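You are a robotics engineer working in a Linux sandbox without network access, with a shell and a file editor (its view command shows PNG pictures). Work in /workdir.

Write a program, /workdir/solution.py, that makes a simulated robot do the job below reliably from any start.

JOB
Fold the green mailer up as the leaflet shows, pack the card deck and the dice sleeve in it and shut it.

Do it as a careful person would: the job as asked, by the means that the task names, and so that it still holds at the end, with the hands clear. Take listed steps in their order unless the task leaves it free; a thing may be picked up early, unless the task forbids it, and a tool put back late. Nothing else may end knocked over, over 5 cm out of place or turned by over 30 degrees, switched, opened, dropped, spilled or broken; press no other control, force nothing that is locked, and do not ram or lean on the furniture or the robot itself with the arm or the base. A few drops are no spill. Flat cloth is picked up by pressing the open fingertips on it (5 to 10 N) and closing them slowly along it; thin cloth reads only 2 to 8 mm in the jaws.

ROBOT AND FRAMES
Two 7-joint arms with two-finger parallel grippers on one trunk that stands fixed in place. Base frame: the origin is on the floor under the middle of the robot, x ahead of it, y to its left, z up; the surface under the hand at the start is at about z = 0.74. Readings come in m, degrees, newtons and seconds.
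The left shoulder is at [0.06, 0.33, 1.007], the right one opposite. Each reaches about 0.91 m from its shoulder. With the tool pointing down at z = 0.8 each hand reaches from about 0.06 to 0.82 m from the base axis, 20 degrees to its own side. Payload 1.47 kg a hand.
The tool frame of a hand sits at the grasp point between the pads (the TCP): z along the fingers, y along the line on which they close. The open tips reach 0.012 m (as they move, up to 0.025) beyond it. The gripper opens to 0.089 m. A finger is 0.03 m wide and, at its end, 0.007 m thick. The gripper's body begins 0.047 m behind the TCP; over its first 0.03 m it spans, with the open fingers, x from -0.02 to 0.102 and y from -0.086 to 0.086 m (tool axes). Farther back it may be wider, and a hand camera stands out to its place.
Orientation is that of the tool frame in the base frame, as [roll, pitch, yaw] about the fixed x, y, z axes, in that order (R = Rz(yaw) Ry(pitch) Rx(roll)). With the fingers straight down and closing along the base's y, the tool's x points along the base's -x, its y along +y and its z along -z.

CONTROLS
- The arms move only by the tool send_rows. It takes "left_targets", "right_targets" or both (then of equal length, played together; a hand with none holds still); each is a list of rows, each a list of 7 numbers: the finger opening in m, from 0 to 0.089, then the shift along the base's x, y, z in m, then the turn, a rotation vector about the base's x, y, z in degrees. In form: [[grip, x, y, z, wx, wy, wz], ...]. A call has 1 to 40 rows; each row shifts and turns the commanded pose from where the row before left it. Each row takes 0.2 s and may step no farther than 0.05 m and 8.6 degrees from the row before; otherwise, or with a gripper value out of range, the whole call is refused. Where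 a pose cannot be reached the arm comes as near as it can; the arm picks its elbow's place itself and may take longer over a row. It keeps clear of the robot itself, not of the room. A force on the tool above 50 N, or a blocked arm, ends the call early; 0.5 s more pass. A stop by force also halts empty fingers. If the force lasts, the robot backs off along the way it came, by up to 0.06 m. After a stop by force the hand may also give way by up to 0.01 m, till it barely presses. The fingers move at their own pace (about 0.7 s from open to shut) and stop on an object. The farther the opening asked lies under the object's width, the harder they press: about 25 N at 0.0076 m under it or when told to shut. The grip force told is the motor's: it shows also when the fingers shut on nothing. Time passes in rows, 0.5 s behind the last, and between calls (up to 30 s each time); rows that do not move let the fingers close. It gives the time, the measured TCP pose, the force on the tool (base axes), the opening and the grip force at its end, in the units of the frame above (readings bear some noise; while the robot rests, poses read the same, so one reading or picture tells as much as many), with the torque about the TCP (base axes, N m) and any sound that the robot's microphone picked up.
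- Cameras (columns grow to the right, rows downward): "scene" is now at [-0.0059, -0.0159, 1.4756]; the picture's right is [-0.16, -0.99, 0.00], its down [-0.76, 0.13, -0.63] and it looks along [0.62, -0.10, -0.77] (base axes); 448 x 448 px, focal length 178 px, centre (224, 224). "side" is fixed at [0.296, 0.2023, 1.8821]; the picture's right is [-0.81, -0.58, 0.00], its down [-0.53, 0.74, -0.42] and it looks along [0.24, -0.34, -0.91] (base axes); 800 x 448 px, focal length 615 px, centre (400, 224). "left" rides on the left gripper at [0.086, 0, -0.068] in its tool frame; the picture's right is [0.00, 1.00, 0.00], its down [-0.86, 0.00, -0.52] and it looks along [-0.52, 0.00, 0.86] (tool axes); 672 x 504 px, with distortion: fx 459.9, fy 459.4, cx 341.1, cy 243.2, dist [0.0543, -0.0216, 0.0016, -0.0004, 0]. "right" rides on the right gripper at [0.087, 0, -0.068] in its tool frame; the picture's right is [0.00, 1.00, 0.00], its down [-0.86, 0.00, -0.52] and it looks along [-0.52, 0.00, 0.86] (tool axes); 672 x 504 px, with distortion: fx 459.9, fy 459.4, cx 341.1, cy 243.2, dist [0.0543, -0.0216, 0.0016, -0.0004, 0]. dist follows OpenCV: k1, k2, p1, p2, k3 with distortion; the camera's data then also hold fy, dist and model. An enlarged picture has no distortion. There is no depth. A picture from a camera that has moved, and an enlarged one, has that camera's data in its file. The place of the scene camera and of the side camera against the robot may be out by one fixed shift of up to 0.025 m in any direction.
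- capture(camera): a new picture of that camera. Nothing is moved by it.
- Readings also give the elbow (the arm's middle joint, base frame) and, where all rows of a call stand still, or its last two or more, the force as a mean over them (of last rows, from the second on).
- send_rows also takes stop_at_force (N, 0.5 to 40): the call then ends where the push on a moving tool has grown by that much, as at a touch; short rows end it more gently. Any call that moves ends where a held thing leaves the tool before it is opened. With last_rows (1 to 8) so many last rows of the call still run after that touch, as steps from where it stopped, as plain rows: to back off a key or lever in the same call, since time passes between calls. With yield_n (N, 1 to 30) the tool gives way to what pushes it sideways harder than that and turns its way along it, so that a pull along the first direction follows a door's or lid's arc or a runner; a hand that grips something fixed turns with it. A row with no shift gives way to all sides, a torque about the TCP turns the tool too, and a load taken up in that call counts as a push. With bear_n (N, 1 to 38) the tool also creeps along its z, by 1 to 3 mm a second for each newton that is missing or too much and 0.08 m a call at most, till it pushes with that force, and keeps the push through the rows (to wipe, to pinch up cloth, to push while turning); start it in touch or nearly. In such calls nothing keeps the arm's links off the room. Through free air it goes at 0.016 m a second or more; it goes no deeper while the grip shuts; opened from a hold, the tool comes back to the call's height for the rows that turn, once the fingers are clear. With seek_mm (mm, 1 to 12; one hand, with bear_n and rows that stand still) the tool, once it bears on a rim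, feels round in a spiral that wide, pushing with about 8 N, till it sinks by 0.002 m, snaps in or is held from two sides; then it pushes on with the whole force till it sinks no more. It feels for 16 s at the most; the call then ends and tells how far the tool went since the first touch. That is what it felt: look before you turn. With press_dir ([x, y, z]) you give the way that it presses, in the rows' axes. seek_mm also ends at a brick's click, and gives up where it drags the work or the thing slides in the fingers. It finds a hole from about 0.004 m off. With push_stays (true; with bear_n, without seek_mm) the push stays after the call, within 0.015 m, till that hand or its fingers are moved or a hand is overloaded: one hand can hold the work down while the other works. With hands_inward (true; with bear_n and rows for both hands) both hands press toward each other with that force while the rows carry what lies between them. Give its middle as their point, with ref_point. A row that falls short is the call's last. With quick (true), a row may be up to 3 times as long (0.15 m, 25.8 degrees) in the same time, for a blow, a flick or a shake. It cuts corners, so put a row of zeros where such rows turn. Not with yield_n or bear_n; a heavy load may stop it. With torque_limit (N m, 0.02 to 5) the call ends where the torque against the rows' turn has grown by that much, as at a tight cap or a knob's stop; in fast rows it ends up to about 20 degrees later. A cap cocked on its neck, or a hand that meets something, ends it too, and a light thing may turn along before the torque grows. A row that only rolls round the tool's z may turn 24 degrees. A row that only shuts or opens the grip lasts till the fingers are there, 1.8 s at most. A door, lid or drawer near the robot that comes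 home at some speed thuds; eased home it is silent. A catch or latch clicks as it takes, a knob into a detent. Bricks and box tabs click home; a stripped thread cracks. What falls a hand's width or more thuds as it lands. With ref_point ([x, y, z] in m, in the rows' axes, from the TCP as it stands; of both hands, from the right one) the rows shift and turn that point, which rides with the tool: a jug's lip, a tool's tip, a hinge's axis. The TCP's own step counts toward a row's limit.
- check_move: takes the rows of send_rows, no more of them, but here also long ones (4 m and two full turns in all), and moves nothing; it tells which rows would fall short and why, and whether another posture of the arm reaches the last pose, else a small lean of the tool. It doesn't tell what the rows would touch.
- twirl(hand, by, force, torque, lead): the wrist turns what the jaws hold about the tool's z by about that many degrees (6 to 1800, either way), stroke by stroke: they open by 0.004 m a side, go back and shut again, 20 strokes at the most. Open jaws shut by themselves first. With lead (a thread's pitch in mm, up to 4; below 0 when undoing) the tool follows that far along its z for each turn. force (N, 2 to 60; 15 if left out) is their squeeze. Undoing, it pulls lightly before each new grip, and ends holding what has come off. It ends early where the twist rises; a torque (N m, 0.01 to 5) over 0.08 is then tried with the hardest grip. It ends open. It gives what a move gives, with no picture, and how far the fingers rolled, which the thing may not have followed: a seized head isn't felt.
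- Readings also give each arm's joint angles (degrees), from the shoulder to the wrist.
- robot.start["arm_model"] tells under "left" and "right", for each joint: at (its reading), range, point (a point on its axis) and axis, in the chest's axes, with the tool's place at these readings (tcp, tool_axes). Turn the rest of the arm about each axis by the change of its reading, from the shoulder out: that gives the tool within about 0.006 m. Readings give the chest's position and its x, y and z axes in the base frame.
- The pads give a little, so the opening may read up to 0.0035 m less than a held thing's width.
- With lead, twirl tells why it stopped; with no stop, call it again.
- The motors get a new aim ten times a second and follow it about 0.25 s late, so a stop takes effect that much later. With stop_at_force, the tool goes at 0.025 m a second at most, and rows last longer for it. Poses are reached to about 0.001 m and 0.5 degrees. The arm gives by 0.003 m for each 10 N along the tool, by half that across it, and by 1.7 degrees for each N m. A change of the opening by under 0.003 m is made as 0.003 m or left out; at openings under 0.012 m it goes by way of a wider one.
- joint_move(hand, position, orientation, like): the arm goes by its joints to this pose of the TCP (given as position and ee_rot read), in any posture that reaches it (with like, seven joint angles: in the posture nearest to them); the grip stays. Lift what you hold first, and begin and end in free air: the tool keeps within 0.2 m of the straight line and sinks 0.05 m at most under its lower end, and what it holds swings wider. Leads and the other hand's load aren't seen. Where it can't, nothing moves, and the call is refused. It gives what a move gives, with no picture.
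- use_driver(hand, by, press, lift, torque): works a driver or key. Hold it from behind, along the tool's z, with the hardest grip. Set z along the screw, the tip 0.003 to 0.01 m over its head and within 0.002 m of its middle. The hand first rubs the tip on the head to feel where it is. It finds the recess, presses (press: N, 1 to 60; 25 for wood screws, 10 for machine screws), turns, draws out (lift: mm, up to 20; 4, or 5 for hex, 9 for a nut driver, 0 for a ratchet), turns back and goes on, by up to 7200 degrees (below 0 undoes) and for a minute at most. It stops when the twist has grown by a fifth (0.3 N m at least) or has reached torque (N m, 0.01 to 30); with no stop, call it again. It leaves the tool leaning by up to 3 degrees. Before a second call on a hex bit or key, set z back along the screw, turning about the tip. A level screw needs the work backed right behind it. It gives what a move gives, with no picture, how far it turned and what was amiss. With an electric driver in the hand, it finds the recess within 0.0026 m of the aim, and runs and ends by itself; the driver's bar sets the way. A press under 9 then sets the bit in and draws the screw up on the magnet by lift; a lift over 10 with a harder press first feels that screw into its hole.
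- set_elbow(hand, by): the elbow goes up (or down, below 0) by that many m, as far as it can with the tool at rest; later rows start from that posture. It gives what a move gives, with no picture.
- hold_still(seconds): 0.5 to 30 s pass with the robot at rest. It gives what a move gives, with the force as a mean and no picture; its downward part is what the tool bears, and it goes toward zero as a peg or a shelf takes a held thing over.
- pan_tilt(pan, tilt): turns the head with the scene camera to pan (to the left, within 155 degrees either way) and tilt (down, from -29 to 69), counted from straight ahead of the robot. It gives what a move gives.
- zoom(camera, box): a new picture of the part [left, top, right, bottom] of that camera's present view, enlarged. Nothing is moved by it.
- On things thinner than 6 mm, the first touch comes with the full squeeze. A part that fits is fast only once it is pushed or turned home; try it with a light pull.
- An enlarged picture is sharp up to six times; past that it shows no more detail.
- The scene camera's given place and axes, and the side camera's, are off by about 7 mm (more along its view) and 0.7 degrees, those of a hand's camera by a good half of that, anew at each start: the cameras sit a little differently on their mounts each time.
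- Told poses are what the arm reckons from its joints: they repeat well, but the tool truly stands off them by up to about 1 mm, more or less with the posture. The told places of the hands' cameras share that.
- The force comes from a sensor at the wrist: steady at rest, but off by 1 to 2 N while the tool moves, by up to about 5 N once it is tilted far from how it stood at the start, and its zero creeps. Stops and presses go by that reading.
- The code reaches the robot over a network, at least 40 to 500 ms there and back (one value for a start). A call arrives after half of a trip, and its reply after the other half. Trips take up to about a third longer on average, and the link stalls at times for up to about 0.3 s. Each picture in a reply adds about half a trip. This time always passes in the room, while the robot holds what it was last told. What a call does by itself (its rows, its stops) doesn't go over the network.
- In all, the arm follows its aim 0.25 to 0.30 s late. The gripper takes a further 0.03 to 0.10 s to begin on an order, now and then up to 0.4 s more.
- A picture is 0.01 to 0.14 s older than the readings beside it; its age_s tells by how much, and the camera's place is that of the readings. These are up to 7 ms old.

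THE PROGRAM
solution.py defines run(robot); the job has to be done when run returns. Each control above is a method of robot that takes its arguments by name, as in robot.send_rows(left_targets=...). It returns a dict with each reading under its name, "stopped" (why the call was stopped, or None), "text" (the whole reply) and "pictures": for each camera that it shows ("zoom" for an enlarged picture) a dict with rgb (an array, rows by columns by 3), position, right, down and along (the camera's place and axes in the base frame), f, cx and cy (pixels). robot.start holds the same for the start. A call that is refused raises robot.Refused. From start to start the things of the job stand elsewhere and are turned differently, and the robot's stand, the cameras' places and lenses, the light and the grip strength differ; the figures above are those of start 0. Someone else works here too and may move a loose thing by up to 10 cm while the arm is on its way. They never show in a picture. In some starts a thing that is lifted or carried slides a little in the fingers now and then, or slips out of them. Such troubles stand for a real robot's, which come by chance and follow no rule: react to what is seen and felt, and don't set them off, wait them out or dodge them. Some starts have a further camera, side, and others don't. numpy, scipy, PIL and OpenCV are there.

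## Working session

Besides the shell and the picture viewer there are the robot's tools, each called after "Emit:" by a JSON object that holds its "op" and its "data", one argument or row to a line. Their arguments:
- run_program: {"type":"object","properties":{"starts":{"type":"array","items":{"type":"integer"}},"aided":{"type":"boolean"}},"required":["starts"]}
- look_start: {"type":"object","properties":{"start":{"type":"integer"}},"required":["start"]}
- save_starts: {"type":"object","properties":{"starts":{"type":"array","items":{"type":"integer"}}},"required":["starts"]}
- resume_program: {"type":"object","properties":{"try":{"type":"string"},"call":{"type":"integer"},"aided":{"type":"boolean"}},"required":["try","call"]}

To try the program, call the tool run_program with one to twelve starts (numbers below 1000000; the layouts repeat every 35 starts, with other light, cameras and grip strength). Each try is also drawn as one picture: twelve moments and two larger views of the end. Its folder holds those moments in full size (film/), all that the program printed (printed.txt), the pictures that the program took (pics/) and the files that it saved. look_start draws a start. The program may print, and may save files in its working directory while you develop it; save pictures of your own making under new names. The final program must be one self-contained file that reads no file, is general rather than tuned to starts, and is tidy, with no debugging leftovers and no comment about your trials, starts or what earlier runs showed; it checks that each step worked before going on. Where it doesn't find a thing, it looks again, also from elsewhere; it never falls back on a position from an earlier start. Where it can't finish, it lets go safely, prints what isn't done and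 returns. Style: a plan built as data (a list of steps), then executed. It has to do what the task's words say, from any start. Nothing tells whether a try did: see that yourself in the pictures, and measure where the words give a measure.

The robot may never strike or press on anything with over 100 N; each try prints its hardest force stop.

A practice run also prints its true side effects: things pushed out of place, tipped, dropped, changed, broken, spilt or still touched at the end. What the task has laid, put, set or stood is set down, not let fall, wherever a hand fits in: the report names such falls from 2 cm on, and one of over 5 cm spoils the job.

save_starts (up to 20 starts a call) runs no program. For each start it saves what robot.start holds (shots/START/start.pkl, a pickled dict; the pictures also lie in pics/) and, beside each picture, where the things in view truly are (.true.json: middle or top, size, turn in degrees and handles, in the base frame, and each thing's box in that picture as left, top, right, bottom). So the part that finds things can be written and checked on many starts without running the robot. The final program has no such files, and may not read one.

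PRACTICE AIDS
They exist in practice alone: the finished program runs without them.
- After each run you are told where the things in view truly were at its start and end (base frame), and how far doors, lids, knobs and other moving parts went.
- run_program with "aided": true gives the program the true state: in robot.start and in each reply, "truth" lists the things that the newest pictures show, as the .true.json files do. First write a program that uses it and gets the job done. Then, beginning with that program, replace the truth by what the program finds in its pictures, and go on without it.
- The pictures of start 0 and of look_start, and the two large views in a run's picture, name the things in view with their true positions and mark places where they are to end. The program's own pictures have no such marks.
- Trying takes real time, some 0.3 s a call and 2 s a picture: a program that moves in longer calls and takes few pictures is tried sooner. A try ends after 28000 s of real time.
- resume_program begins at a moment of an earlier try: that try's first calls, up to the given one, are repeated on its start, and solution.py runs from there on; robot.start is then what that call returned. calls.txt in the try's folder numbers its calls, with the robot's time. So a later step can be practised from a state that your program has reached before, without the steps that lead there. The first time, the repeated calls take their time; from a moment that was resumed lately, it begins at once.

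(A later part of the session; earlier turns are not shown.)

Emit:
{"op": "run_program", "data": {
  "starts": [141,142,144,146,149,151,152,156,157,159],
  "aided": true
}}

```text
start 141: the program ran to its end; ended at 1145 s after 527 calls; force stops 0; side effects: none; picture: runs/062_start141/film.png
truly, at the start (base frame, m): green mailer middle [0.491, -0.029, 0.741], turned -106.0 degrees; card deck middle [0.426, 0.34, 0.749], turned -95.0 degrees; green mailer inside top [0.495, -0.03, 0.742], turned -106.0 degrees; dice sleeve middle [0.444, -0.426, 0.751], turned 46.0 degrees; green mailer right wall top middle [0.449, -0.178, 0.741], turned to 0.0 degrees (shut 90.0, open 0.0); green mailer right outer wall middle [0.458, -0.146, 0.741], turned to -0.0 degrees (shut 90.0, open 0.0); green mailer right inner wall middle [0.44, -0.21, 0.741], turned to 0.0 degrees (shut 90.0, open 0.0); green mailer right front ear middle [0.381, -0.114, 0.741], turned to -0.0 degrees (shut 90.0, open 0.0); green mailer right back ear middle [0.54, -0.159, 0.741], turned to 0.0 degrees (shut 90.0, open 0.0); green mailer left front ear middle [0.442, 0.101, 0.741], turned to -0.0 degrees (shut 90.0, open 0.0); green mailer left outer wall middle [0.525, 0.088, 0.741], turned to -0.0 degrees (shut 90.0, open 0.0); green mailer left wall top middle [0.534, 0.12, 0.741], turned to 0.0 degrees (shut 90.0, open 0.0); green mailer left inner wall middle [0.543, 0.152, 0.741], turned to 0.0 degrees (shut 90.0, open 0.0); green mailer front wall middle [0.41, -0.006, 0.741], turned to 0.0 degrees (shut 90.0, open 0.0); green mailer back wall middle [0.572, -0.052, 0.741], turned to -0.0 degrees (shut 90.0, open 0.0); green mailer right lid wing middle [0.625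, -0.177, 0.741], turned to 0.0 degrees (shut 90.0, open 0.0)
truly, at the end (base frame, m): green mailer middle [0.514, 0.004, 0.741], turned -90.0 degrees; card deck middle [0.515, 0.004, 0.751], turned 91.0 degrees; green mailer inside top [0.518, 0.004, 0.742], turned -90.0 degrees; dice sleeve middle [0.498, 0.004, 0.772], turned 91.0 degrees; green mailer right wall top middle [0.513, -0.085, 0.803], turned to 88.5 degrees (shut 90.0, open 0.0); green mailer left wall top middle [0.514, 0.093, 0.803], turned to 88.2 degrees (shut 90.0, open 0.0); green mailer right outer wall middle [0.513, -0.087, 0.772], turned to 89.6 degrees (shut 90.0, open 0.0); green mailer left outer wall middle [0.514, 0.095, 0.772], turned to 89.6 degrees (shut 90.0, open 0.0); green mailer right inner wall middle [0.513, -0.082, 0.773], turned to 91.4 degrees (shut 90.0, open 0.0); green mailer right front ear middle [0.483, -0.085, 0.771], turned to 89.7 degrees (shut 90.0, open 0.0); green mailer right lid wing middle [0.514, -0.073, 0.778], turned to 103.2 degrees (shut 90.0, open 0.0); green mailer left inner wall middle [0.514, 0.09, 0.773], turned to 91.8 degrees (shut 90.0, open 0.0); green mailer right back ear middle [0.543, -0.085, 0.77], turned to 89.5 degrees (shut 90.0, open 0.0); green mailer left lid wing middle [0.514, 0.083, 0.778], turned to 99.1 degrees (shut 90.0, open 0.0); green mailer left front ear middle [0.483, 0.093, 0.771], turned to 89.5 degrees (shut 90.0, open 0.0); green mailer left back ear middle [0.543, 0.092, 0.77], turned to 89.5 degrees (shut 90.0, open 0.0)
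truly, parts that move: green mailer right wall top turns from 90 (shut) to 0 (open) degrees: 0 at the start, 0 to 103.4 on the way, 88.5 at the end; green mailer right outer wall turns from 90 (shut) to 0 (open) degrees: -0 at the start, -0 to 90.5 on the way, 89.6 at the end; green mailer right inner wall turns from 90 (shut) to 0 (open) degrees: 0 at the start, 0 to 93 on the way, 91.4 at the end; green mailer right front ear turns from 90 (shut) to 0 (open) degrees: -0 at the start, -10.5 to 167.8 on the way, 89.7 at the end; green mailer right back ear turns from 90 (shut) to 0 (open) degrees: 0 at the start, -34.7 to 153.7 on the way, 89.5 at the end; green mailer left front ear turns from 90 (shut) to 0 (open) degrees: -0 at the start, -10.5 to 167.8 on the way, 89.5 at the end; green mailer left outer wall turns from 90 (shut) to 0 (open) degrees: -0 at the start, -0 to 90.4 on the way, 89.6 at the end; green mailer left wall top turns from 90 (shut) to 0 (open) degrees: 0 at the start, 0 to 103.3 on the way, 88.2 at the end

start 142: the program ran to its end; ended at 1190 s after 571 calls; force stops 0; side effects: none; picture: runs/062_start142/film.png
truly, at the start (base frame, m): green mailer middle [0.598, -0.132, 0.741], turned -119.0 degrees; card deck middle [0.743, 0.091, 0.751], turned 124.0 degrees; green mailer inside top [0.601, -0.134, 0.742], turned -119.0 degrees; dice sleeve middle [0.735, -0.438, 0.751], turned -151.0 degrees
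truly, at the end (base frame, m): green mailer middle [0.512, 0.008, 0.741], turned -89.0 degrees; card deck middle [0.515, 0.007, 0.751], turned -89.0 degrees; green mailer inside top [0.516, 0.008, 0.742], turned -89.0 degrees; dice sleeve middle [0.498, 0.006, 0.772], turned -89.0 degrees; green mailer left wall top middle [0.511, 0.097, 0.803], turned to 88.3 degrees (shut 90.0, open 0.0); green mailer right wall top middle [0.513, -0.081, 0.803], turned to 89.2 degrees (shut 90.0, open 0.0); green mailer left outer wall middle [0.511, 0.099, 0.772], turned to 89.6 degrees (shut 90.0, open 0.0); green mailer right outer wall middle [0.513, -0.083, 0.772], turned to 89.6 degrees (shut 90.0, open 0.0); green mailer left inner wall middle [0.511, 0.094, 0.773], turned to 91.7 degrees (shut 90.0, open 0.0); green mailer left lid wing middle [0.511, 0.087, 0.778], turned to 99.0 degrees (shut 90.0, open 0.0); green mailer left front ear middle [0.48, 0.096, 0.771], turned to 89.5 degrees (shut 90.0, open 0.0); green mailer left back ear middle [0.54, 0.097, 0.77], turned to 89.5 degrees (shut 90.0, open 0.0); green mailer right inner wall middle [0.513, -0.078, 0.773], turned to 90.8 degrees (shut 90.0, open 0.0); green mailer right front ear middle [0.482, -0.081, 0.771], turned to 89.7 degrees (shut 90.0, open 0.0); green mailer right lid wing middle [0.512, -0.069, 0.778], turned to 103.2 degrees (shut 90.0, open 0.0); green mailer right back ear middle [0.542, -0.08, 0.77], turned to 89.5 degrees (shut 90.0, open 0.0)
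truly, parts that move: green mailer right inner wall turns from 90 (shut) to 0 (open) degrees: 0 at the start, 0 to 106.2 on the way, 90.8 at the end; green mailer right wall top turns from 90 (shut) to 0 (open) degrees: 0 at the start, 0 to 103.1 on the way, 89.2 at the end; green mailer right outer wall turns from 90 (shut) to 0 (open) degrees: -0 at the start, -0 to 90.5 on the way, 89.6 at the end; green mailer right back ear turns from 90 (shut) to 0 (open) degrees: 0 at the start, -34.5 to 154.3 on the way, 89.5 at the end; green mailer right front ear turns from 90 (shut) to 0 (open) degrees: -0 at the start, -9.4 to 166.5 on the way, 89.7 at the end; green mailer right lid wing turns from 90 (shut) to 0 (open) degrees: 0 at the start, 0 to 172 on the way, 103.2 at the end; green mailer back wall turns from 90 (shut) to 0 (open) degrees: 0 at the start, -0.7 to 145.2 on the way, 91.2 at the end; green mailer front wall turns from 90 (shut) to 0 (open) degrees: -0 at the start, -0 to 145.6 on the way, 89.2 at the end

start 144: the program ran to its end; ended at 1348 s after 603 calls; force stops 0; side effects: none; picture: runs/062_start144/film.png
truly, at the start (base frame, m): green mailer middle [0.574, 0.037, 0.741], turned -148.0 degrees; card deck middle [0.614, 0.297, 0.749], turned 94.0 degrees; green mailer inside top [0.576, 0.034, 0.742], turned -148.0 degrees; dice sleeve middle [0.623, -0.313, 0.751], turned 34.0 degrees; green mailer front wall middle [0.529, 0.108, 0.741], turned to 0.0 degrees (shut 90.0, open 0.0); green mailer left front ear middle [0.625, 0.167, 0.741], turned to -0.0 degrees (shut 90.0, open 0.0); green mailer right inner wall middle [0.415, -0.063, 0.741], turned to 0.0 degrees (shut 90.0, open 0.0); green mailer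 right wall top middle [0.443, -0.045, 0.741], turned to 0.0 degrees (shut 90.0, open 0.0); green mailer right front ear middle [0.435, 0.048, 0.741], turned to -0.0 degrees (shut 90.0, open 0.0); green mailer right outer wall middle [0.471, -0.028, 0.741], turned to -0.0 degrees (shut 90.0, open 0.0); green mailer right back ear middle [0.523, -0.093, 0.741], turned to 0.0 degrees (shut 90.0, open 0.0); green mailer left outer wall middle [0.677, 0.102, 0.741], turned to -0.0 degrees (shut 90.0, open 0.0); green mailer left wall top middle [0.706, 0.12, 0.741], turned to 0.0 degrees (shut 90.0, open 0.0); green mailer right lid wing middle [0.574, -0.162, 0.741], turned to 0.0 degrees (shut 90.0, open 0.0); green mailer left inner wall middle [0.733, 0.137, 0.741], turned to 0.0 degrees (shut 90.0, open 0.0); green mailer back wall middle [0.619, -0.035, 0.741], turned to -0.0 degrees (shut 90.0, open 0.0)
truly, at the end (base frame, m): green mailer middle [0.511, 0.003, 0.741], turned -89.0 degrees; card deck middle [0.511, 0.007, 0.751], turned -89.0 degrees; green mailer inside top [0.515, 0.003, 0.742], turned -89.0 degrees; dice sleeve middle [0.5, -0.006, 0.772], turned 91.0 degrees; green mailer right wall top middle [0.512, -0.086, 0.803], turned to 90.8 degrees (shut 90.0, open 0.0); green mailer left wall top middle [0.51, 0.092, 0.803], turned to 90.7 degrees (shut 90.0, open 0.0); green mailer right outer wall middle [0.512, -0.088, 0.772], turned to 89.6 degrees (shut 90.0, open 0.0); green mailer left outer wall middle [0.51, 0.094, 0.772], turned to 89.6 degrees (shut 90.0, open 0.0); green mailer right inner wall middle [0.512, -0.083, 0.772], turned to 89.3 degrees (shut 90.0, open 0.0); green mailer left inner wall middle [0.51, 0.089, 0.772], turned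 to 89.2 degrees (shut 90.0, open 0.0); green mailer left lid wing middle [0.51, 0.082, 0.778], turned to 99.1 degrees (shut 90.0, open 0.0); green mailer right front ear middle [0.482, -0.086, 0.771], turned to 89.8 degrees (shut 90.0, open 0.0); green mailer left back ear middle [0.539, 0.092, 0.77], turned to 89.5 degrees (shut 90.0, open 0.0); green mailer right lid wing middle [0.512, -0.074, 0.778], turned to 103.2 degrees (shut 90.0, open 0.0); green mailer left front ear middle [0.479, 0.091, 0.771], turned to 89.5 degrees (shut 90.0, open 0.0); green mailer right back ear middle [0.542, -0.085, 0.77], turned to 90.0 degrees (shut 90.0, open 0.0)
truly, parts that move: green mailer front wall turns from 90 (shut) to 0 (open) degrees: 0 at the start, 0 to 145.9 on the way, 89.3 at the end; green mailer left front ear turns from 90 (shut) to 0 (open) degrees: -0 at the start, -10 to 166.4 on the way, 89.5 at the end; green mailer right inner wall turns from 90 (shut) to 0 (open) degrees: 0 at the start, 0 to 106.2 on the way, 89.3 at the end; green mailer right wall top turns from 90 (shut) to 0 (open) degrees: 0 at the start, 0 to 103.4 on the way, 90.8 at the end; green mailer right front ear turns from 90 (shut) to 0 (open) degrees: -0 at the start, -10 to 167.4 on the way, 89.8 at the end; green mailer right outer wall turns from 90 (shut) to 0 (open) degrees: -0 at the start, -0.1 to 90.5 on the way, 89.6 at the end; green mailer right back ear turns from 90 (shut) to 0 (open) degrees: 0 at the start, -34.5 to 155.9 on the way, 90 at the end; green mailer left outer wall turns from 90 (shut) to 0 (open) degrees: -0 at the start, -0 to 90.4 on the way, 89.6 at the end

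start 146: the program ran to its end; ended at 1010 s after 544 calls; force stops 0; side effects: none; picture: runs/062_start146/film.png
truly, at the start (base frame, m): green mailer middle [0.5, 0.128, 0.741], turned -104.0 degrees; card deck middle [0.623, 0.431, 0.749], turned 98.0 degrees; green mailer inside top [0.504, 0.127, 0.742], turned -104.0 degrees; dice sleeve middle [0.417, -0.246, 0.751], turned -122.0 degrees; green mailer right inner wall middle [0.453, -0.054, 0.741], turned to 0.0 degrees (shut 90.0, open 0.0); green mailer right wall top middle [0.461, -0.022, 0.741], turned to 0.0 degrees (shut 90.0, open 0.0); green mailer right outer wall middle [0.469, 0.01, 0.741], turned to -0.0 degrees (shut 90.0, open 0.0); green mailer right back ear middle [0.552, -0.001, 0.741], turned to 0.0 degrees (shut 90.0, open 0.0); green mailer right front ear middle [0.392, 0.04, 0.741], turned to -0.0 degrees (shut 90.0, open 0.0); green mailer left front ear middle [0.448, 0.257, 0.741], turned to -0.0 degrees (shut 90.0, open 0.0); green mailer front wall middle [0.418, 0.149, 0.741], turned to 0.0 degrees (shut 90.0, open 0.0); green mailer left outer wall middle [0.53, 0.246, 0.741], turned to -0.0 degrees (shut 90.0, open 0.0); green mailer right lid wing middle [0.637, -0.017, 0.741], turned to 0.0 degrees (shut 90.0, open 0.0); green mailer left wall top middle [0.539, 0.278, 0.741], turned to 0.0 degrees (shut 90.0, open 0.0); green mailer left inner wall middle [0.547, 0.31, 0.741], turned to 0.0 degrees (shut 90.0, open 0.0); green mailer back wall middle [0.582, 0.107, 0.741], turned to -0.0 degrees (shut 90.0, open 0.0)
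truly, at the end (base frame, m): green mailer middle [0.514, 0.005, 0.741], turned -91.0 degrees; card deck middle [0.518, 0.004, 0.751], turned -90.0 degrees; green mailer inside top [0.518, 0.004, 0.742], turned -91.0 degrees; dice sleeve middle [0.503, 0.006, 0.772], turned -91.0 degrees; green mailer left wall top middle [0.515, 0.093, 0.803], turned to 88.1 degrees (shut 90.0, open 0.0); green mailer right wall top middle [0.513, -0.084, 0.803], turned to 89.0 degrees (shut 90.0, open 0.0); green mailer left outer wall middle [0.515, 0.096, 0.772], turned to 89.6 degrees (shut 90.0, open 0.0); green mailer right outer wall middle [0.513, -0.086, 0.772], turned to 89.6 degrees (shut 90.0, open 0.0); green mailer left inner wall middle [0.515, 0.091, 0.773], turned to 92.0 degrees (shut 90.0, open 0.0); green mailer right inner wall middle [0.513, -0.082, 0.773], turned to 91.1 degrees (shut 90.0, open 0.0); green mailer left lid wing middle [0.515, 0.084, 0.778], turned to 98.2 degrees (shut 90.0, open 0.0); green mailer left front ear middle [0.485, 0.094, 0.771], turned to 89.5 degrees (shut 90.0, open 0.0); green mailer right back ear middle [0.543, -0.084, 0.77], turned to 89.5 degrees (shut 90.0, open 0.0); green mailer right lid wing middle [0.513, -0.073, 0.778], turned to 103.2 degrees (shut 90.0, open 0.0); green mailer left back ear middle [0.545, 0.093, 0.77], turned to 89.5 degrees (shut 90.0, open 0.0); green mailer right front ear middle [0.483, -0.084, 0.771], turned to 89.5 degrees (shut 90.0, open 0.0)
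truly, parts that move: green mailer right inner wall turns from 90 (shut) to 0 (open) degrees: 0 at the start, 0 to 102.1 on the way, 91.1 at the end; green mailer right wall top turns from 90 (shut) to 0 (open) degrees: 0 at the start, 0 to 103.4 on the way, 89 at the end; green mailer right outer wall turns from 90 (shut) to 0 (open) degrees: -0 at the start, -0 to 90.4 on the way, 89.6 at the end; green mailer right back ear turns from 90 (shut) to 0 (open) degrees: 0 at the start, -34.6 to 155 on the way, 89.5 at the end; green mailer right front ear turns from 90 (shut) to 0 (open) degrees: -0 at the start, -9.9 to 165.7 on the way, 89.5 at the end; green mailer left front ear turns from 90 (shut) to 0 (open) degrees: -0 at the start, -9.9 to 166.1 on the way, 89.5 at the end; green mailer front wall turns from 90 (shut) to 0 (open) degrees: 0 at the start, 0 to 145.8 on the way, 89.3 at the end; green mailer left outer wall turns from 90 (shut) to 0 (open) degrees: -0 at the start, -0 to 90.4 on the way, 89.6 at the end

start 149: the program ran to its end; ended at 1233 s after 675 calls; force stops 0; side effects: none; picture: runs/062_start149/film.png
truly, at the start (base frame, m): green mailer middle [0.491, -0.104, 0.741], turned -6.0 degrees; card deck middle [0.463, 0.361, 0.749], turned 125.0 degrees; green mailer inside top [0.492, -0.1, 0.742], turned -6.0 degrees; dice sleeve middle [0.448, -0.285, 0.751], turned -37.0 degrees; green mailer left front ear middle [0.372, -0.176, 0.741], turned to -0.0 degrees (shut 90.0, open 0.0); green mailer front wall middle [0.483, -0.188, 0.741], turned to 0.0 degrees (shut 90.0, open 0.0); green mailer left outer wall middle [0.37, -0.092, 0.741], turned to -0.0 degrees (shut 90.0, open 0.0); green mailer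 left wall top middle [0.337, -0.089, 0.741], turned to -0.0 degrees (shut 90.0, open 0.0); green mailer tuck flap middle [0.516, 0.142, 0.741], turned to -0.0 degrees (shut 90.0, open 0.0); green mailer left lid wing middle [0.403, 0.074, 0.741], turned to 0.0 degrees (shut 90.0, open 0.0); green mailer left inner wall middle [0.304, -0.086, 0.741], turned to -0.0 degrees (shut 90.0, open 0.0); green mailer lid middle [0.508, 0.063, 0.741], turned to -0.0 degrees (shut 90.0, open 0.0); green mailer right front ear middle [0.594, -0.198, 0.741], turned to -0.0 degrees (shut 90.0, open 0.0); green mailer left back ear middle [0.388, -0.011, 0.741], turned to 0.0 degrees (shut 90.0, open 0.0); green mailer back wall middle [0.5, -0.02, 0.741], turned to -0.0 degrees (shut 90.0, open 0.0); green mailer right outer wall middle [0.613, -0.117, 0.741], turned to -0.0 degrees (shut 90.0, open 0.0)
truly, at the end (base frame, m): green mailer middle [0.515, 0.015, 0.741], turned -93.0 degrees; card deck middle [0.519, 0.015, 0.751], turned -93.0 degrees; green mailer inside top [0.519, 0.015, 0.742], turned -93.0 degrees; dice sleeve middle [0.504, 0.016, 0.772], turned -94.0 degrees; green mailer left wall top middle [0.52, 0.104, 0.803], turned to 88.0 degrees (shut 90.0, open 0.0); green mailer right wall top middle [0.51, -0.073, 0.803], turned to 88.2 degrees (shut 90.0, open 0.0); green mailer left outer wall middle [0.52, 0.106, 0.772], turned to 89.6 degrees (shut 90.0, open 0.0); green mailer right outer wall middle [0.51, -0.075, 0.772], turned to 89.6 degrees (shut 90.0, open 0.0); green mailer left front ear middle [0.49, 0.106, 0.771], turned to 89.5 degrees (shut 90.0, open 0.0); green mailer left inner wall middle [0.52, 0.102, 0.773], turned to 91.9 degrees (shut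 90.0, open 0.0); green mailer left lid wing middle [0.519, 0.094, 0.778], turned to 98.4 degrees (shut 90.0, open 0.0); green mailer right inner wall middle [0.51, -0.071, 0.773], turned to 91.8 degrees (shut 90.0, open 0.0); green mailer right back ear middle [0.539, -0.075, 0.77], turned to 89.5 degrees (shut 90.0, open 0.0); green mailer left back ear middle [0.549, 0.102, 0.77], turned to 89.5 degrees (shut 90.0, open 0.0); green mailer right lid wing middle [0.511, -0.062, 0.778], turned to 103.2 degrees (shut 90.0, open 0.0); green mailer right front ear middle [0.48, -0.071, 0.771], turned to 89.5 degrees (shut 90.0, open 0.0)
truly, parts that move: green mailer left front ear turns from 90 (shut) to 0 (open) degrees: -0 at the start, -8.9 to 167.4 on the way, 89.5 at the end; green mailer front wall turns from 90 (shut) to 0 (open) degrees: 0 at the start, 0 to 145.3 on the way, 89.3 at the end; green mailer left outer wall turns from 90 (shut) to 0 (open) degrees: -0 at the start, -0 to 90.4 on the way, 89.6 at the end; green mailer left wall top turns from 90 (shut) to 0 (open) degrees: -0 at the start, -0 to 103.9 on the way, 88 at the end; green mailer tuck flap turns from 90 (shut) to 0 (open) degrees: -0 at the start, -0 to 134.4 on the way, 88.4 at the end; green mailer left lid wing turns from 90 (shut) to 0 (open) degrees: 0 at the start, 0 to 172 on the way, 98.4 at the end; green mailer left inner wall turns from 90 (shut) to 0 (open) degrees: -0 at the start, -0 to 94.1 on the way, 91.9 at the end; green mailer lid turns from 90 (shut) to 0 (open) degrees: -0 at the start, -0.5 to 91.2 on the way, 91.2 at the end

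start 151: the program ran to its end; ended at 1079 s after 543 calls; force stops 0; side effects: none; picture: runs/062_start151/film.png
truly, at the start (base frame, m): green mailer middle [0.416, -0.086, 0.741], turned -73.0 degrees; card deck middle [0.527, 0.232, 0.749], turned -32.0 degrees; green mailer inside top [0.42, -0.085, 0.742], turned -73.0 degrees; dice sleeve middle [0.403, -0.35, 0.751], turned 155.0 degrees; green mailer left inner wall middle [0.361, 0.094, 0.741], turned to 0.0 degrees (shut 90.0, open 0.0); green mailer right inner wall middle [0.472, -0.266, 0.741], turned to 0.0 degrees (shut 90.0, open 0.0); green mailer left back ear middle [0.462, 0.046, 0.741], turned to 0.0 degrees (shut 90.0, open 0.0); green mailer left wall top middle [0.37, 0.063, 0.741], turned to 0.0 degrees (shut 90.0, open 0.0); green mailer right wall top middle [0.462, -0.234, 0.741], turned to 0.0 degrees (shut 90.0, open 0.0); green mailer left outer wall middle [0.38, 0.031, 0.741], turned to -0.0 degrees (shut 90.0, open 0.0); green mailer left lid wing middle [0.546, 0.065, 0.741], turned to 0.0 degrees (shut 90.0, open 0.0); green mailer right outer wall middle [0.452, -0.202, 0.741], turned to -0.0 degrees (shut 90.0, open 0.0); green mailer right front ear middle [0.37, -0.217, 0.741], turned to -0.0 degrees (shut 90.0, open 0.0); green mailer right back ear middle [0.528, -0.168, 0.741], turned to 0.0 degrees (shut 90.0, open 0.0); green mailer left front ear middle [0.304, -0.003, 0.741], turned to -0.0 degrees (shut 90.0, open 0.0); green mailer back wall middle [0.497, -0.061, 0.741], turned to -0.0 degrees (shut 90.0, open 0.0)
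truly, at the end (base frame, m): green mailer middle [0.513, 0.004, 0.741], turned -92.0 degrees; card deck middle [0.516, 0.004, 0.751], turned -92.0 degrees; green mailer inside top [0.517, 0.004, 0.742], turned -92.0 degrees; dice sleeve middle [0.498, -0.022, 0.772], turned -96.0 degrees; green mailer left wall top middle [0.516, 0.093, 0.803], turned to 89.1 degrees (shut 90.0, open 0.0); green mailer right wall top middle [0.511, -0.085, 0.803], turned to 88.9 degrees (shut 90.0, open 0.0); green mailer left outer wall middle [0.516, 0.095, 0.772], turned to 89.6 degrees (shut 90.0, open 0.0); green mailer right outer wall middle [0.511, -0.087, 0.772], turned to 89.6 degrees (shut 90.0, open 0.0); green mailer left inner wall middle [0.516, 0.09, 0.773], turned to 90.9 degrees (shut 90.0, open 0.0); green mailer right lid wing middle [0.511, -0.077, 0.778], turned to 92.4 degrees (shut 90.0, open 0.0); green mailer left front ear middle [0.486, 0.094, 0.771], turned to 89.5 degrees (shut 90.0, open 0.0); green mailer left lid wing middle [0.516, 0.083, 0.778], turned to 98.5 degrees (shut 90.0, open 0.0); green mailer right inner wall middle [0.511, -0.082, 0.773], turned to 91.1 degrees (shut 90.0, open 0.0); green mailer right back ear middle [0.54, -0.085, 0.77], turned to 89.5 degrees (shut 90.0, open 0.0); green mailer left back ear middle [0.546, 0.092, 0.77], turned to 89.5 degrees (shut 90.0, open 0.0); green mailer right front ear middle [0.48, -0.084, 0.771], turned to 89.6 degrees (shut 90.0, open 0.0)
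truly, parts that move: green mailer left inner wall turns from 90 (shut) to 0 (open) degrees: 0 at the start, 0 to 104.6 on the way, 90.9 at the end; green mailer right inner wall turns from 90 (shut) to 0 (open) degrees: 0 at the start, 0 to 106.7 on the way, 91.1 at the end; green mailer left back ear turns from 90 (shut) to 0 (open) degrees: 0 at the start, -1.2 to 155.5 on the way, 89.5 at the end; green mailer left wall top turns from 90 (shut) to 0 (open) degrees: 0 at the start, 0 to 103.4 on the way, 89.1 at the end; green mailer right wall top turns from 90 (shut) to 0 (open) degrees: 0 at the start, 0 to 103.2 on the way, 88.9 at the end; green mailer left outer wall turns from 90 (shut) to 0 (open) degrees: -0 at the start, -0 to 90.4 on the way, 89.6 at the end; green mailer left lid wing turns from 90 (shut) to 0 (open) degrees: 0 at the start, 0 to 172 on the way, 98.5 at the end; green mailer right outer wall turns from 90 (shut) to 0 (open) degrees: -0 at the start, -0 to 90.5 on the way, 89.6 at the end

start 152: the program ran to its end; ended at 1089 s after 532 calls; force stops 0; side effects: none; picture: runs/062_start152/film.png
truly, at the start (base frame, m): green mailer middle [0.583, -0.095, 0.741], turned -51.0 degrees; card deck middle [0.514, 0.188, 0.749], turned -112.0 degrees; green mailer inside top [0.586, -0.093, 0.742], turned -51.0 degrees; dice sleeve middle [0.513, -0.497, 0.751], turned 154.0 degrees; green mailer left inner wall middle [0.466, 0.052, 0.741], turned to 0.0 degrees (shut 90.0, open 0.0); green mailer left wall top middle [0.486, 0.026, 0.741], turned to 0.0 degrees (shut 90.0, open 0.0); green mailer left outer wall middle [0.507, 0.0, 0.741], turned to -0.0 degrees (shut 90.0, open 0.0); green mailer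 left back ear middle [0.578, 0.044, 0.741], turned to 0.0 degrees (shut 90.0, open 0.0); green mailer left front ear middle [0.449, -0.059, 0.741], turned to -0.0 degrees (shut 90.0, open 0.0); green mailer left lid wing middle [0.649, 0.093, 0.741], turned to 0.0 degrees (shut 90.0, open 0.0); green mailer back wall middle [0.649, -0.042, 0.741], turned to -0.0 degrees (shut 90.0, open 0.0); green mailer front wall middle [0.518, -0.148, 0.741], turned to 0.0 degrees (shut 90.0, open 0.0); green mailer lid middle [0.714, 0.01, 0.741], turned to -0.0 degrees (shut 90.0, open 0.0); green mailer right front ear middle [0.588, -0.234, 0.741], turned to -0.0 degrees (shut 90.0, open 0.0); green mailer tuck flap middle [0.777, 0.06, 0.741], turned to -0.0 degrees (shut 90.0, open 0.0)
truly, at the end (base frame, m): green mailer middle [0.515, 0.005, 0.741], turned -93.0 degrees; card deck middle [0.515, 0.004, 0.751], turned 88.0 degrees; green mailer inside top [0.519, 0.004, 0.742], turned -93.0 degrees; dice sleeve middle [0.502, 0.004, 0.772], turned -92.0 degrees; green mailer left wall top middle [0.52, 0.093, 0.803], turned to 87.9 degrees (shut 90.0, open 0.0); green mailer right wall top middle [0.511, -0.084, 0.803], turned to 89.0 degrees (shut 90.0, open 0.0); green mailer left outer wall middle [0.52, 0.095, 0.772], turned to 89.6 degrees (shut 90.0, open 0.0); green mailer left front ear middle [0.49, 0.095, 0.771], turned to 89.5 degrees (shut 90.0, open 0.0); green mailer left inner wall middle [0.52, 0.091, 0.773], turned to 92.0 degrees (shut 90.0, open 0.0); green mailer left lid wing middle [0.519, 0.083, 0.778], turned to 98.5 degrees (shut 90.0, open 0.0); green mailer right outer wall middle [0.511, -0.086, 0.772], turned to 89.6 degrees (shut 90.0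, open 0.0); green mailer left back ear middle [0.549, 0.091, 0.77], turned to 89.5 degrees (shut 90.0, open 0.0); green mailer right inner wall middle [0.511, -0.082, 0.773], turned to 91.0 degrees (shut 90.0, open 0.0); green mailer right back ear middle [0.54, -0.085, 0.77], turned to 89.5 degrees (shut 90.0, open 0.0); green mailer right lid wing middle [0.511, -0.073, 0.778], turned to 103.2 degrees (shut 90.0, open 0.0); green mailer right front ear middle [0.48, -0.082, 0.771], turned to 89.5 degrees (shut 90.0, open 0.0)
truly, parts that move: green mailer left inner wall turns from 90 (shut) to 0 (open) degrees: 0 at the start, 0 to 103.7 on the way, 92 at the end; green mailer left wall top turns from 90 (shut) to 0 (open) degrees: 0 at the start, 0 to 103.9 on the way, 87.9 at the end; green mailer left outer wall turns from 90 (shut) to 0 (open) degrees: -0 at the start, -0 to 90.4 on the way, 89.6 at the end; green mailer left back ear turns from 90 (shut) to 0 (open) degrees: 0 at the start, -1.2 to 156 on the way, 89.5 at the end; green mailer left front ear turns from 90 (shut) to 0 (open) degrees: -0 at the start, -9.9 to 169.7 on the way, 89.5 at the end; green mailer left lid wing turns from 90 (shut) to 0 (open) degrees: 0 at the start, 0 to 172 on the way, 98.5 at the end; green mailer back wall turns from 90 (shut) to 0 (open) degrees: -0 at the start, -0.9 to 145.7 on the way, 91.1 at the end; green mailer front wall turns from 90 (shut) to 0 (open) degrees: 0 at the start, 0 to 145.8 on the way, 89.3 at the end

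start 156: the program ran to its end; ended at 1010 s after 546 calls; force stops 0; side effects: none; picture: runs/062_start156/film.png
truly, at the start (base frame, m): green mailer middle [0.539, -0.043, 0.741], turned -111.0 degrees; card deck middle [0.637, 0.353, 0.749], turned 168.0 degrees; green mailer inside top [0.543, -0.045, 0.742], turned -111.0 degrees; dice sleeve middle [0.576, -0.44, 0.751], turned 151.0 degrees; green mailer right wall top middle [0.482, -0.188, 0.741], turned to 0.0 degrees (shut 90.0, open 0.0); green mailer right front ear middle [0.421, -0.117, 0.741], turned to -0.0 degrees (shut 90.0, open 0.0); green mailer right inner wall middle [0.47, -0.219, 0.741], turned to 0.0 degrees (shut 90.0, open 0.0); green mailer right outer wall middle [0.494, -0.157, 0.741], turned to -0.0 degrees (shut 90.0, open 0.0); green mailer right back ear middle [0.575, -0.178, 0.741], turned to 0.0 degrees (shut 90.0, open 0.0); green mailer left front ear middle [0.503, 0.091, 0.741], turned to -0.0 degrees (shut 90.0, open 0.0); green mailer front wall middle [0.461, -0.013, 0.741], turned to 0.0 degrees (shut 90.0, open 0.0); green mailer left wall top middle [0.596, 0.101, 0.741], turned to 0.0 degrees (shut 90.0, open 0.0); green mailer left inner wall middle [0.608, 0.132, 0.741], turned to 0.0 degrees (shut 90.0, open 0.0); green mailer left outer wall middle [0.584, 0.07, 0.741], turned to -0.0 degrees (shut 90.0, open 0.0); green mailer back wall middle [0.618, -0.074, 0.741], turned to -0.0 degrees (shut 90.0, open 0.0); green mailer right lid wing middle [0.657, -0.204, 0.741], turned to 0.0 degrees (shut 90.0, open 0.0)
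truly, at the end (base frame, m): green mailer middle [0.514, 0.003, 0.741], turned -91.0 degrees; card deck middle [0.516, 0.004, 0.751], turned 89.0 degrees; green mailer inside top [0.518, 0.003, 0.742], turned -91.0 degrees; dice sleeve middle [0.5, 0.004, 0.772], turned -91.0 degrees; green mailer right wall top middle [0.512, -0.086, 0.803], turned to 91.6 degrees (shut 90.0, open 0.0); green mailer left wall top middle [0.516, 0.092, 0.803], turned to 88.1 degrees (shut 90.0, open 0.0); green mailer right outer wall middle [0.512, -0.088, 0.772], turned to 89.6 degrees (shut 90.0, open 0.0); green mailer left outer wall middle [0.516, 0.094, 0.772], turned to 89.6 degrees (shut 90.0, open 0.0); green mailer right inner wall middle [0.512, -0.083, 0.772], turned to 88.5 degrees (shut 90.0, open 0.0); green mailer left inner wall middle [0.516, 0.089, 0.773], turned to 91.9 degrees (shut 90.0, open 0.0); green mailer right back ear middle [0.542, -0.086, 0.77], turned to 89.5 degrees (shut 90.0, open 0.0); green mailer right lid wing middle [0.512, -0.074, 0.778], turned to 103.2 degrees (shut 90.0, open 0.0); green mailer left lid wing middle [0.516, 0.082, 0.778], turned to 98.2 degrees (shut 90.0, open 0.0); green mailer left front ear middle [0.485, 0.092, 0.771], turned to 89.5 degrees (shut 90.0, open 0.0); green mailer right front ear middle [0.482, -0.085, 0.771], turned to 89.6 degrees (shut 90.0, open 0.0); green mailer left back ear middle [0.545, 0.091, 0.77], turned to 89.5 degrees (shut 90.0, open 0.0)
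truly, parts that move: green mailer right wall top turns from 90 (shut) to 0 (open) degrees: 0 at the start, 0 to 103.3 on the way, 91.6 at the end; green mailer right front ear turns from 90 (shut) to 0 (open) degrees: -0 at the start, -10 to 166.5 on the way, 89.6 at the end; green mailer right inner wall turns from 90 (shut) to 0 (open) degrees: 0 at the start, 0 to 106.5 on the way, 88.5 at the end; green mailer right outer wall turns from 90 (shut) to 0 (open) degrees: -0 at the start, -0 to 90.5 on the way, 89.6 at the end; green mailer right back ear turns from 90 (shut) to 0 (open) degrees: 0 at the start, -35 to 155 on the way, 89.5 at the end; green mailer left front ear turns from 90 (shut) to 0 (open) degrees: -0 at the start, -10 to 166.8 on the way, 89.5 at the end; green mailer front wall turns from 90 (shut) to 0 (open) degrees: 0 at the start, 0 to 145.8 on the way, 89.3 at the end; green mailer left wall top turns from 90 (shut) to 0 (open) degrees: 0 at the start, 0 to 103.7 on the way, 88.1 at the end

start 157: the program ran to its end; ended at 1044 s after 541 calls; force stops 0; side effects: none; picture: runs/062_start157/film.png
truly, at the start (base frame, m): green mailer middle [0.474, -0.071, 0.741], turned -90.0 degrees; card deck middle [0.562, 0.214, 0.749], turned 42.0 degrees; green mailer inside top [0.478, -0.071, 0.742], turned -90.0 degrees; dice sleeve middle [0.578, -0.377, 0.751], turned 0.0 degrees; green mailer right inner wall middle [0.473, -0.259, 0.741], turned to 0.0 degrees (shut 90.0, open 0.0); green mailer right wall top middle [0.473, -0.226, 0.741], turned to 0.0 degrees (shut 90.0, open 0.0); green mailer right outer wall middle [0.473, -0.193, 0.741], turned to -0.0 degrees (shut 90.0, open 0.0); green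 mailer right back ear middle [0.556, -0.183, 0.741], turned to 0.0 degrees (shut 90.0, open 0.0); green mailer left wall top middle [0.475, 0.084, 0.741], turned to 0.0 degrees (shut 90.0, open 0.0); green mailer left inner wall middle [0.475, 0.117, 0.741], turned to 0.0 degrees (shut 90.0, open 0.0); green mailer left outer wall middle [0.475, 0.051, 0.741], turned to -0.0 degrees (shut 90.0, open 0.0); green mailer right front ear middle [0.391, -0.182, 0.741], turned to -0.0 degrees (shut 90.0, open 0.0); green mailer left front ear middle [0.392, 0.041, 0.741], turned to -0.0 degrees (shut 90.0, open 0.0); green mailer right lid wing middle [0.642, -0.178, 0.741], turned to 0.0 degrees (shut 90.0, open 0.0); green mailer left back ear middle [0.557, 0.041, 0.741], turned to 0.0 degrees (shut 90.0, open 0.0); green mailer back wall middle [0.559, -0.071, 0.741], turned to -0.0 degrees (shut 90.0, open 0.0)
truly, at the end (base frame, m): green mailer middle [0.515, 0.004, 0.741], turned -93.0 degrees; card deck middle [0.517, 0.003, 0.751], turned -93.0 degrees; green mailer inside top [0.519, 0.004, 0.742], turned -93.0 degrees; green mailer left wall top middle [0.519, 0.093, 0.803], turned to 90.7 degrees (shut 90.0, open 0.0); green mailer right wall top middle [0.51, -0.084, 0.803], turned to 90.4 degrees (shut 90.0, open 0.0); green mailer left outer wall middle [0.519, 0.095, 0.772], turned to 89.6 degrees (shut 90.0, open 0.0); green mailer right outer wall middle [0.51, -0.086, 0.772], turned to 89.6 degrees (shut 90.0, open 0.0); green mailer left front ear middle [0.489, 0.094, 0.771], turned to 89.5 degrees (shut 90.0, open 0.0); green mailer left inner wall middle [0.519, 0.091, 0.772], turned to 89.2 degrees (shut 90.0, open 0.0); green mailer left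 lid wing middle [0.518, 0.083, 0.778], turned to 98.5 degrees (shut 90.0, open 0.0); green mailer right inner wall middle [0.51, -0.082, 0.773], turned to 89.6 degrees (shut 90.0, open 0.0); green mailer right back ear middle [0.54, -0.086, 0.77], turned to 89.6 degrees (shut 90.0, open 0.0); green mailer right lid wing middle [0.511, -0.073, 0.778], turned to 103.2 degrees (shut 90.0, open 0.0); green mailer left back ear middle [0.548, 0.091, 0.77], turned to 89.5 degrees (shut 90.0, open 0.0); green mailer right front ear middle [0.48, -0.083, 0.771], turned to 89.6 degrees (shut 90.0, open 0.0); green mailer lid middle [0.515, 0.004, 0.801], turned to 91.1 degrees (shut 90.0, open 0.0)
truly, parts that move: green mailer right inner wall turns from 90 (shut) to 0 (open) degrees: 0 at the start, 0 to 100 on the way, 89.6 at the end; green mailer right wall top turns from 90 (shut) to 0 (open) degrees: 0 at the start, 0 to 103.5 on the way, 90.4 at the end; green mailer right outer wall turns from 90 (shut) to 0 (open) degrees: -0 at the start, -0 to 90.5 on the way, 89.6 at the end; green mailer right back ear turns from 90 (shut) to 0 (open) degrees: 0 at the start, -35 to 155.7 on the way, 89.6 at the end; green mailer left wall top turns from 90 (shut) to 0 (open) degrees: 0 at the start, 0 to 103.7 on the way, 90.7 at the end; green mailer left inner wall turns from 90 (shut) to 0 (open) degrees: 0 at the start, 0 to 100.6 on the way, 89.2 at the end; green mailer left outer wall turns from 90 (shut) to 0 (open) degrees: -0 at the start, -0 to 90.4 on the way, 89.6 at the end; green mailer right front ear turns from 90 (shut) to 0 (open) degrees: -0 at the start, -10.2 to 165 on the way, 89.6 at the end

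start 159: the program ran to its end; ended at 1275 s after 560 calls; force stops 0; side effects: none; picture: runs/062_start159/film.png
truly, at the start (base frame, m): green mailer middle [0.501, -0.046, 0.741], turned -59.0 degrees; card deck middle [0.59, 0.251, 0.749], turned 152.0 degrees; green mailer inside top [0.505, -0.044, 0.742], turned -59.0 degrees; dice sleeve middle [0.446, -0.452, 0.751], turned -35.0 degrees; green mailer left inner wall middle [0.405, 0.116, 0.741], turned to 0.0 degrees (shut 90.0, open 0.0); green mailer left wall top middle [0.421, 0.088, 0.741], turned to 0.0 degrees (shut 90.0, open 0.0); green mailer left outer wall middle [0.439, 0.059, 0.741], turned to -0.0 degrees (shut 90.0, open 0.0); green mailer left back ear middle [0.515, 0.093, 0.741], turned to 0.0 degrees (shut 90.0, open 0.0); green mailer left lid wing middle [0.592, 0.132, 0.741], turned to 0.0 degrees (shut 90.0, open 0.0); green mailer left front ear middle [0.373, 0.008, 0.741], turned to -0.0 degrees (shut 90.0, open 0.0); green mailer right front ear middle [0.488, -0.184, 0.741], turned to -0.0 degrees (shut 90.0, open 0.0); green mailer back wall middle [0.574, -0.002, 0.741], turned to -0.0 degrees (shut 90.0, open 0.0); green mailer front wall middle [0.429, -0.089, 0.741], turned to 0.0 degrees (shut 90.0, open 0.0); green mailer lid middle [0.645, 0.041, 0.741], turned to -0.0 degrees (shut 90.0, open 0.0); green mailer right outer wall middle [0.564, -0.15, 0.741], turned to -0.0 degrees (shut 90.0, open 0.0); green mailer right wall top middle [0.581, -0.179, 0.741], turned to 0.0 degrees (shut 90.0, open 0.0)
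truly, at the end (base frame, m): green mailer middle [0.515, 0.004, 0.741], turned -92.0 degrees; card deck middle [0.516, 0.004, 0.751], turned 87.0 degrees; green mailer inside top [0.519, 0.004, 0.742], turned -92.0 degrees; dice sleeve middle [0.5, 0.007, 0.772], turned 87.0 degrees; green mailer right wall top middle [0.512, -0.084, 0.803], turned to 91.2 degrees (shut 90.0, open 0.0); green mailer left wall top middle [0.518, 0.093, 0.803], turned to 89.9 degrees (shut 90.0, open 0.0); green mailer right outer wall middle [0.512, -0.087, 0.772], turned to 89.6 degrees (shut 90.0, open 0.0); green mailer left outer wall middle [0.518, 0.095, 0.772], turned to 89.6 degrees (shut 90.0, open 0.0); green mailer right inner wall middle [0.512, -0.082, 0.772], turned to 88.8 degrees (shut 90.0, open 0.0); green mailer left inner wall middle [0.518, 0.09, 0.773], turned to 90.1 degrees (shut 90.0, open 0.0); green mailer left front ear middle [0.488, 0.094, 0.771], turned to 89.5 degrees (shut 90.0, open 0.0); green mailer right back ear middle [0.541, -0.085, 0.77], turned to 89.6 degrees (shut 90.0, open 0.0); green mailer left lid wing middle [0.518, 0.083, 0.778], turned to 99.3 degrees (shut 90.0, open 0.0); green mailer right lid wing middle [0.512, -0.073, 0.778], turned to 103.2 degrees (shut 90.0, open 0.0); green mailer right front ear middle [0.481, -0.083, 0.771], turned to 89.8 degrees (shut 90.0, open 0.0); green mailer left back ear middle [0.548, 0.092, 0.77], turned to 89.5 degrees (shut 90.0, open 0.0)
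truly, parts that move: green mailer left inner wall turns from 90 (shut) to 0 (open) degrees: 0 at the start, 0 to 106.8 on the way, 90.1 at the end; green mailer left wall top turns from 90 (shut) to 0 (open) degrees: 0 at the start, 0 to 103.4 on the way, 89.9 at the end; green mailer left outer wall turns from 90 (shut) to 0 (open) degrees: -0 at the start, -0 to 90.4 on the way, 89.6 at the end; green mailer left back ear turns from 90 (shut) to 0 (open) degrees: 0 at the start, -1.2 to 154.9 on the way, 89.5 at the end; green mailer left lid wing turns from 90 (shut) to 0 (open) degrees: 0 at the start, 0 to 172 on the way, 99.3 at the end; green mailer left front ear turns from 90 (shut) to 0 (open) degrees: -0 at the start, -9.8 to 168.4 on the way, 89.5 at the end; green mailer right front ear turns from 90 (shut) to 0 (open) degrees: -0 at the start, -9.8 to 168.2 on the way, 89.8 at the end; green mailer back wall turns from 90 (shut) to 0 (open) degrees: -0 at the start, -0.9 to 144.7 on the way, 90.9 at the end
```

```bash
cd /workdir; for d in runs/062*; do echo "== $d"; grep -E "Could|MOVED|Not done|folded, packed" $d/log.txt | cut -c1-200; tail -3 $d/log.txt | cut -c1-260; done
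```

```text
== runs/062_start141
The mailer is folded, packed and shut.
STEP 16 press_lid call=523
  look  v70 q=0.97 err=-1.0,0.4,0.3 fr=90/89 ba=90/91 li=91/91 
The mailer is folded, packed and shut.
== runs/062_start142
  MOVED dice sleeve [0.735, -0.438, 0.751] [0.693, -0.403, 0.751] -154.0 0
  MOVED dice sleeve [0.693, -0.403, 0.751] [0.664, -0.38, 0.751] -154.0 0
Could not pack the dice sleeve: the right hand shut to 16.0 mm and missed its hold
The mailer is folded, packed and shut.
STEP 16 press_lid call=567
  look  v77 q=0.98 err=-1.0,-1.1,-0.2 fr=90/89 ba=90/91 li=91/91 
The mailer is folded, packed and shut.
== runs/062_start144
  MOVED card deck [0.49, 0.411, 0.749] [0.539, 0.351, 0.749] 88.0 0
  MOVED card deck [0.543, 0.346, 0.749] [0.542, 0.364, 0.749] 88.0 0
  MOVED card deck [0.542, 0.364, 0.749] [0.542, 0.373, 0.749] 88.0 0
  MOVED card deck [0.542, 0.373, 0.749] [0.54, 0.387, 0.749] 88.0 0
Could not pack the card deck: the left hand shut to 50.8 mm and missed its hold
  MOVED card deck [0.54, 0.387, 0.749] [0.543, 0.375, 0.749] 94.0 0
The mailer is folded, packed and shut.
STEP 16 press_lid call=599
  look  v81 q=0.99 err=-1.0,0.1,0.0 fr=90/89 ba=90/91 li=91/91 
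The mailer is folded, packed and shut.
== runs/062_start146
The mailer is folded, packed and shut.
STEP 16 press_lid call=540
  look  v73 q=0.98 err=1.2,-0.4,0.2 fr=90/89 ba=90/91 li=91/91 
The mailer is folded, packed and shut.
== runs/062_start149
  MOVED dice sleeve [0.448, -0.285, 0.751] [0.395, -0.271, 0.751] -37.0 0
Could not put the dice sleeve aside: the fingers came down on the dice sleeve
Could not pack the dice sleeve: the dice sleeve slipped out
  MOVED card deck [0.511, -0.003, 0.755] [0.51, 0.149, 0.755] -91.0 2
The mailer is folded, packed and shut.
STEP 16 press_lid call=671
  look  v94 q=0.99 err=0.8,0.2,-1.2 fr=90/89 ba=90/91 li=91/91 
The mailer is folded, packed and shut.
== runs/062_start151
The mailer is folded, packed and shut.
STEP 16 press_lid call=539
  look  v72 q=0.96 err=0.7,-0.1,0.1 fr=90/89 ba=90/91 li=92/91 
The mailer is folded, packed and shut.
== runs/062_start152
The mailer is folded, packed and shut.
STEP 16 press_lid call=528
  look  v73 q=0.96 err=-1.2,-2.1,-0.9 fr=90/89 ba=90/91 li=91/91 
The mailer is folded, packed and shut.
== runs/062_start156
The mailer is folded, packed and shut.
STEP 16 press_lid call=542
  look  v73 q=0.99 err=0.2,-0.0,-0.2 fr=90/89 ba=90/91 li=91/91 
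The mailer is folded, packed and shut.
== runs/062_start157
The mailer is folded, packed and shut.
STEP 16 press_lid call=537
  look  v70 q=0.98 err=0.4,0.0,-0.4 fr=90/89 ba=90/91 li=91/91 
The mailer is folded, packed and shut.
== runs/062_start159
Could not put the card deck aside: the card deck slipped out
The mailer is folded, packed and shut.
STEP 16 press_lid call=556
  look  v75 q=0.95 err=0.4,0.6,-0.7 fr=90/89 ba=90/91 li=92/91 
The mailer is folded, packed and shut.
```

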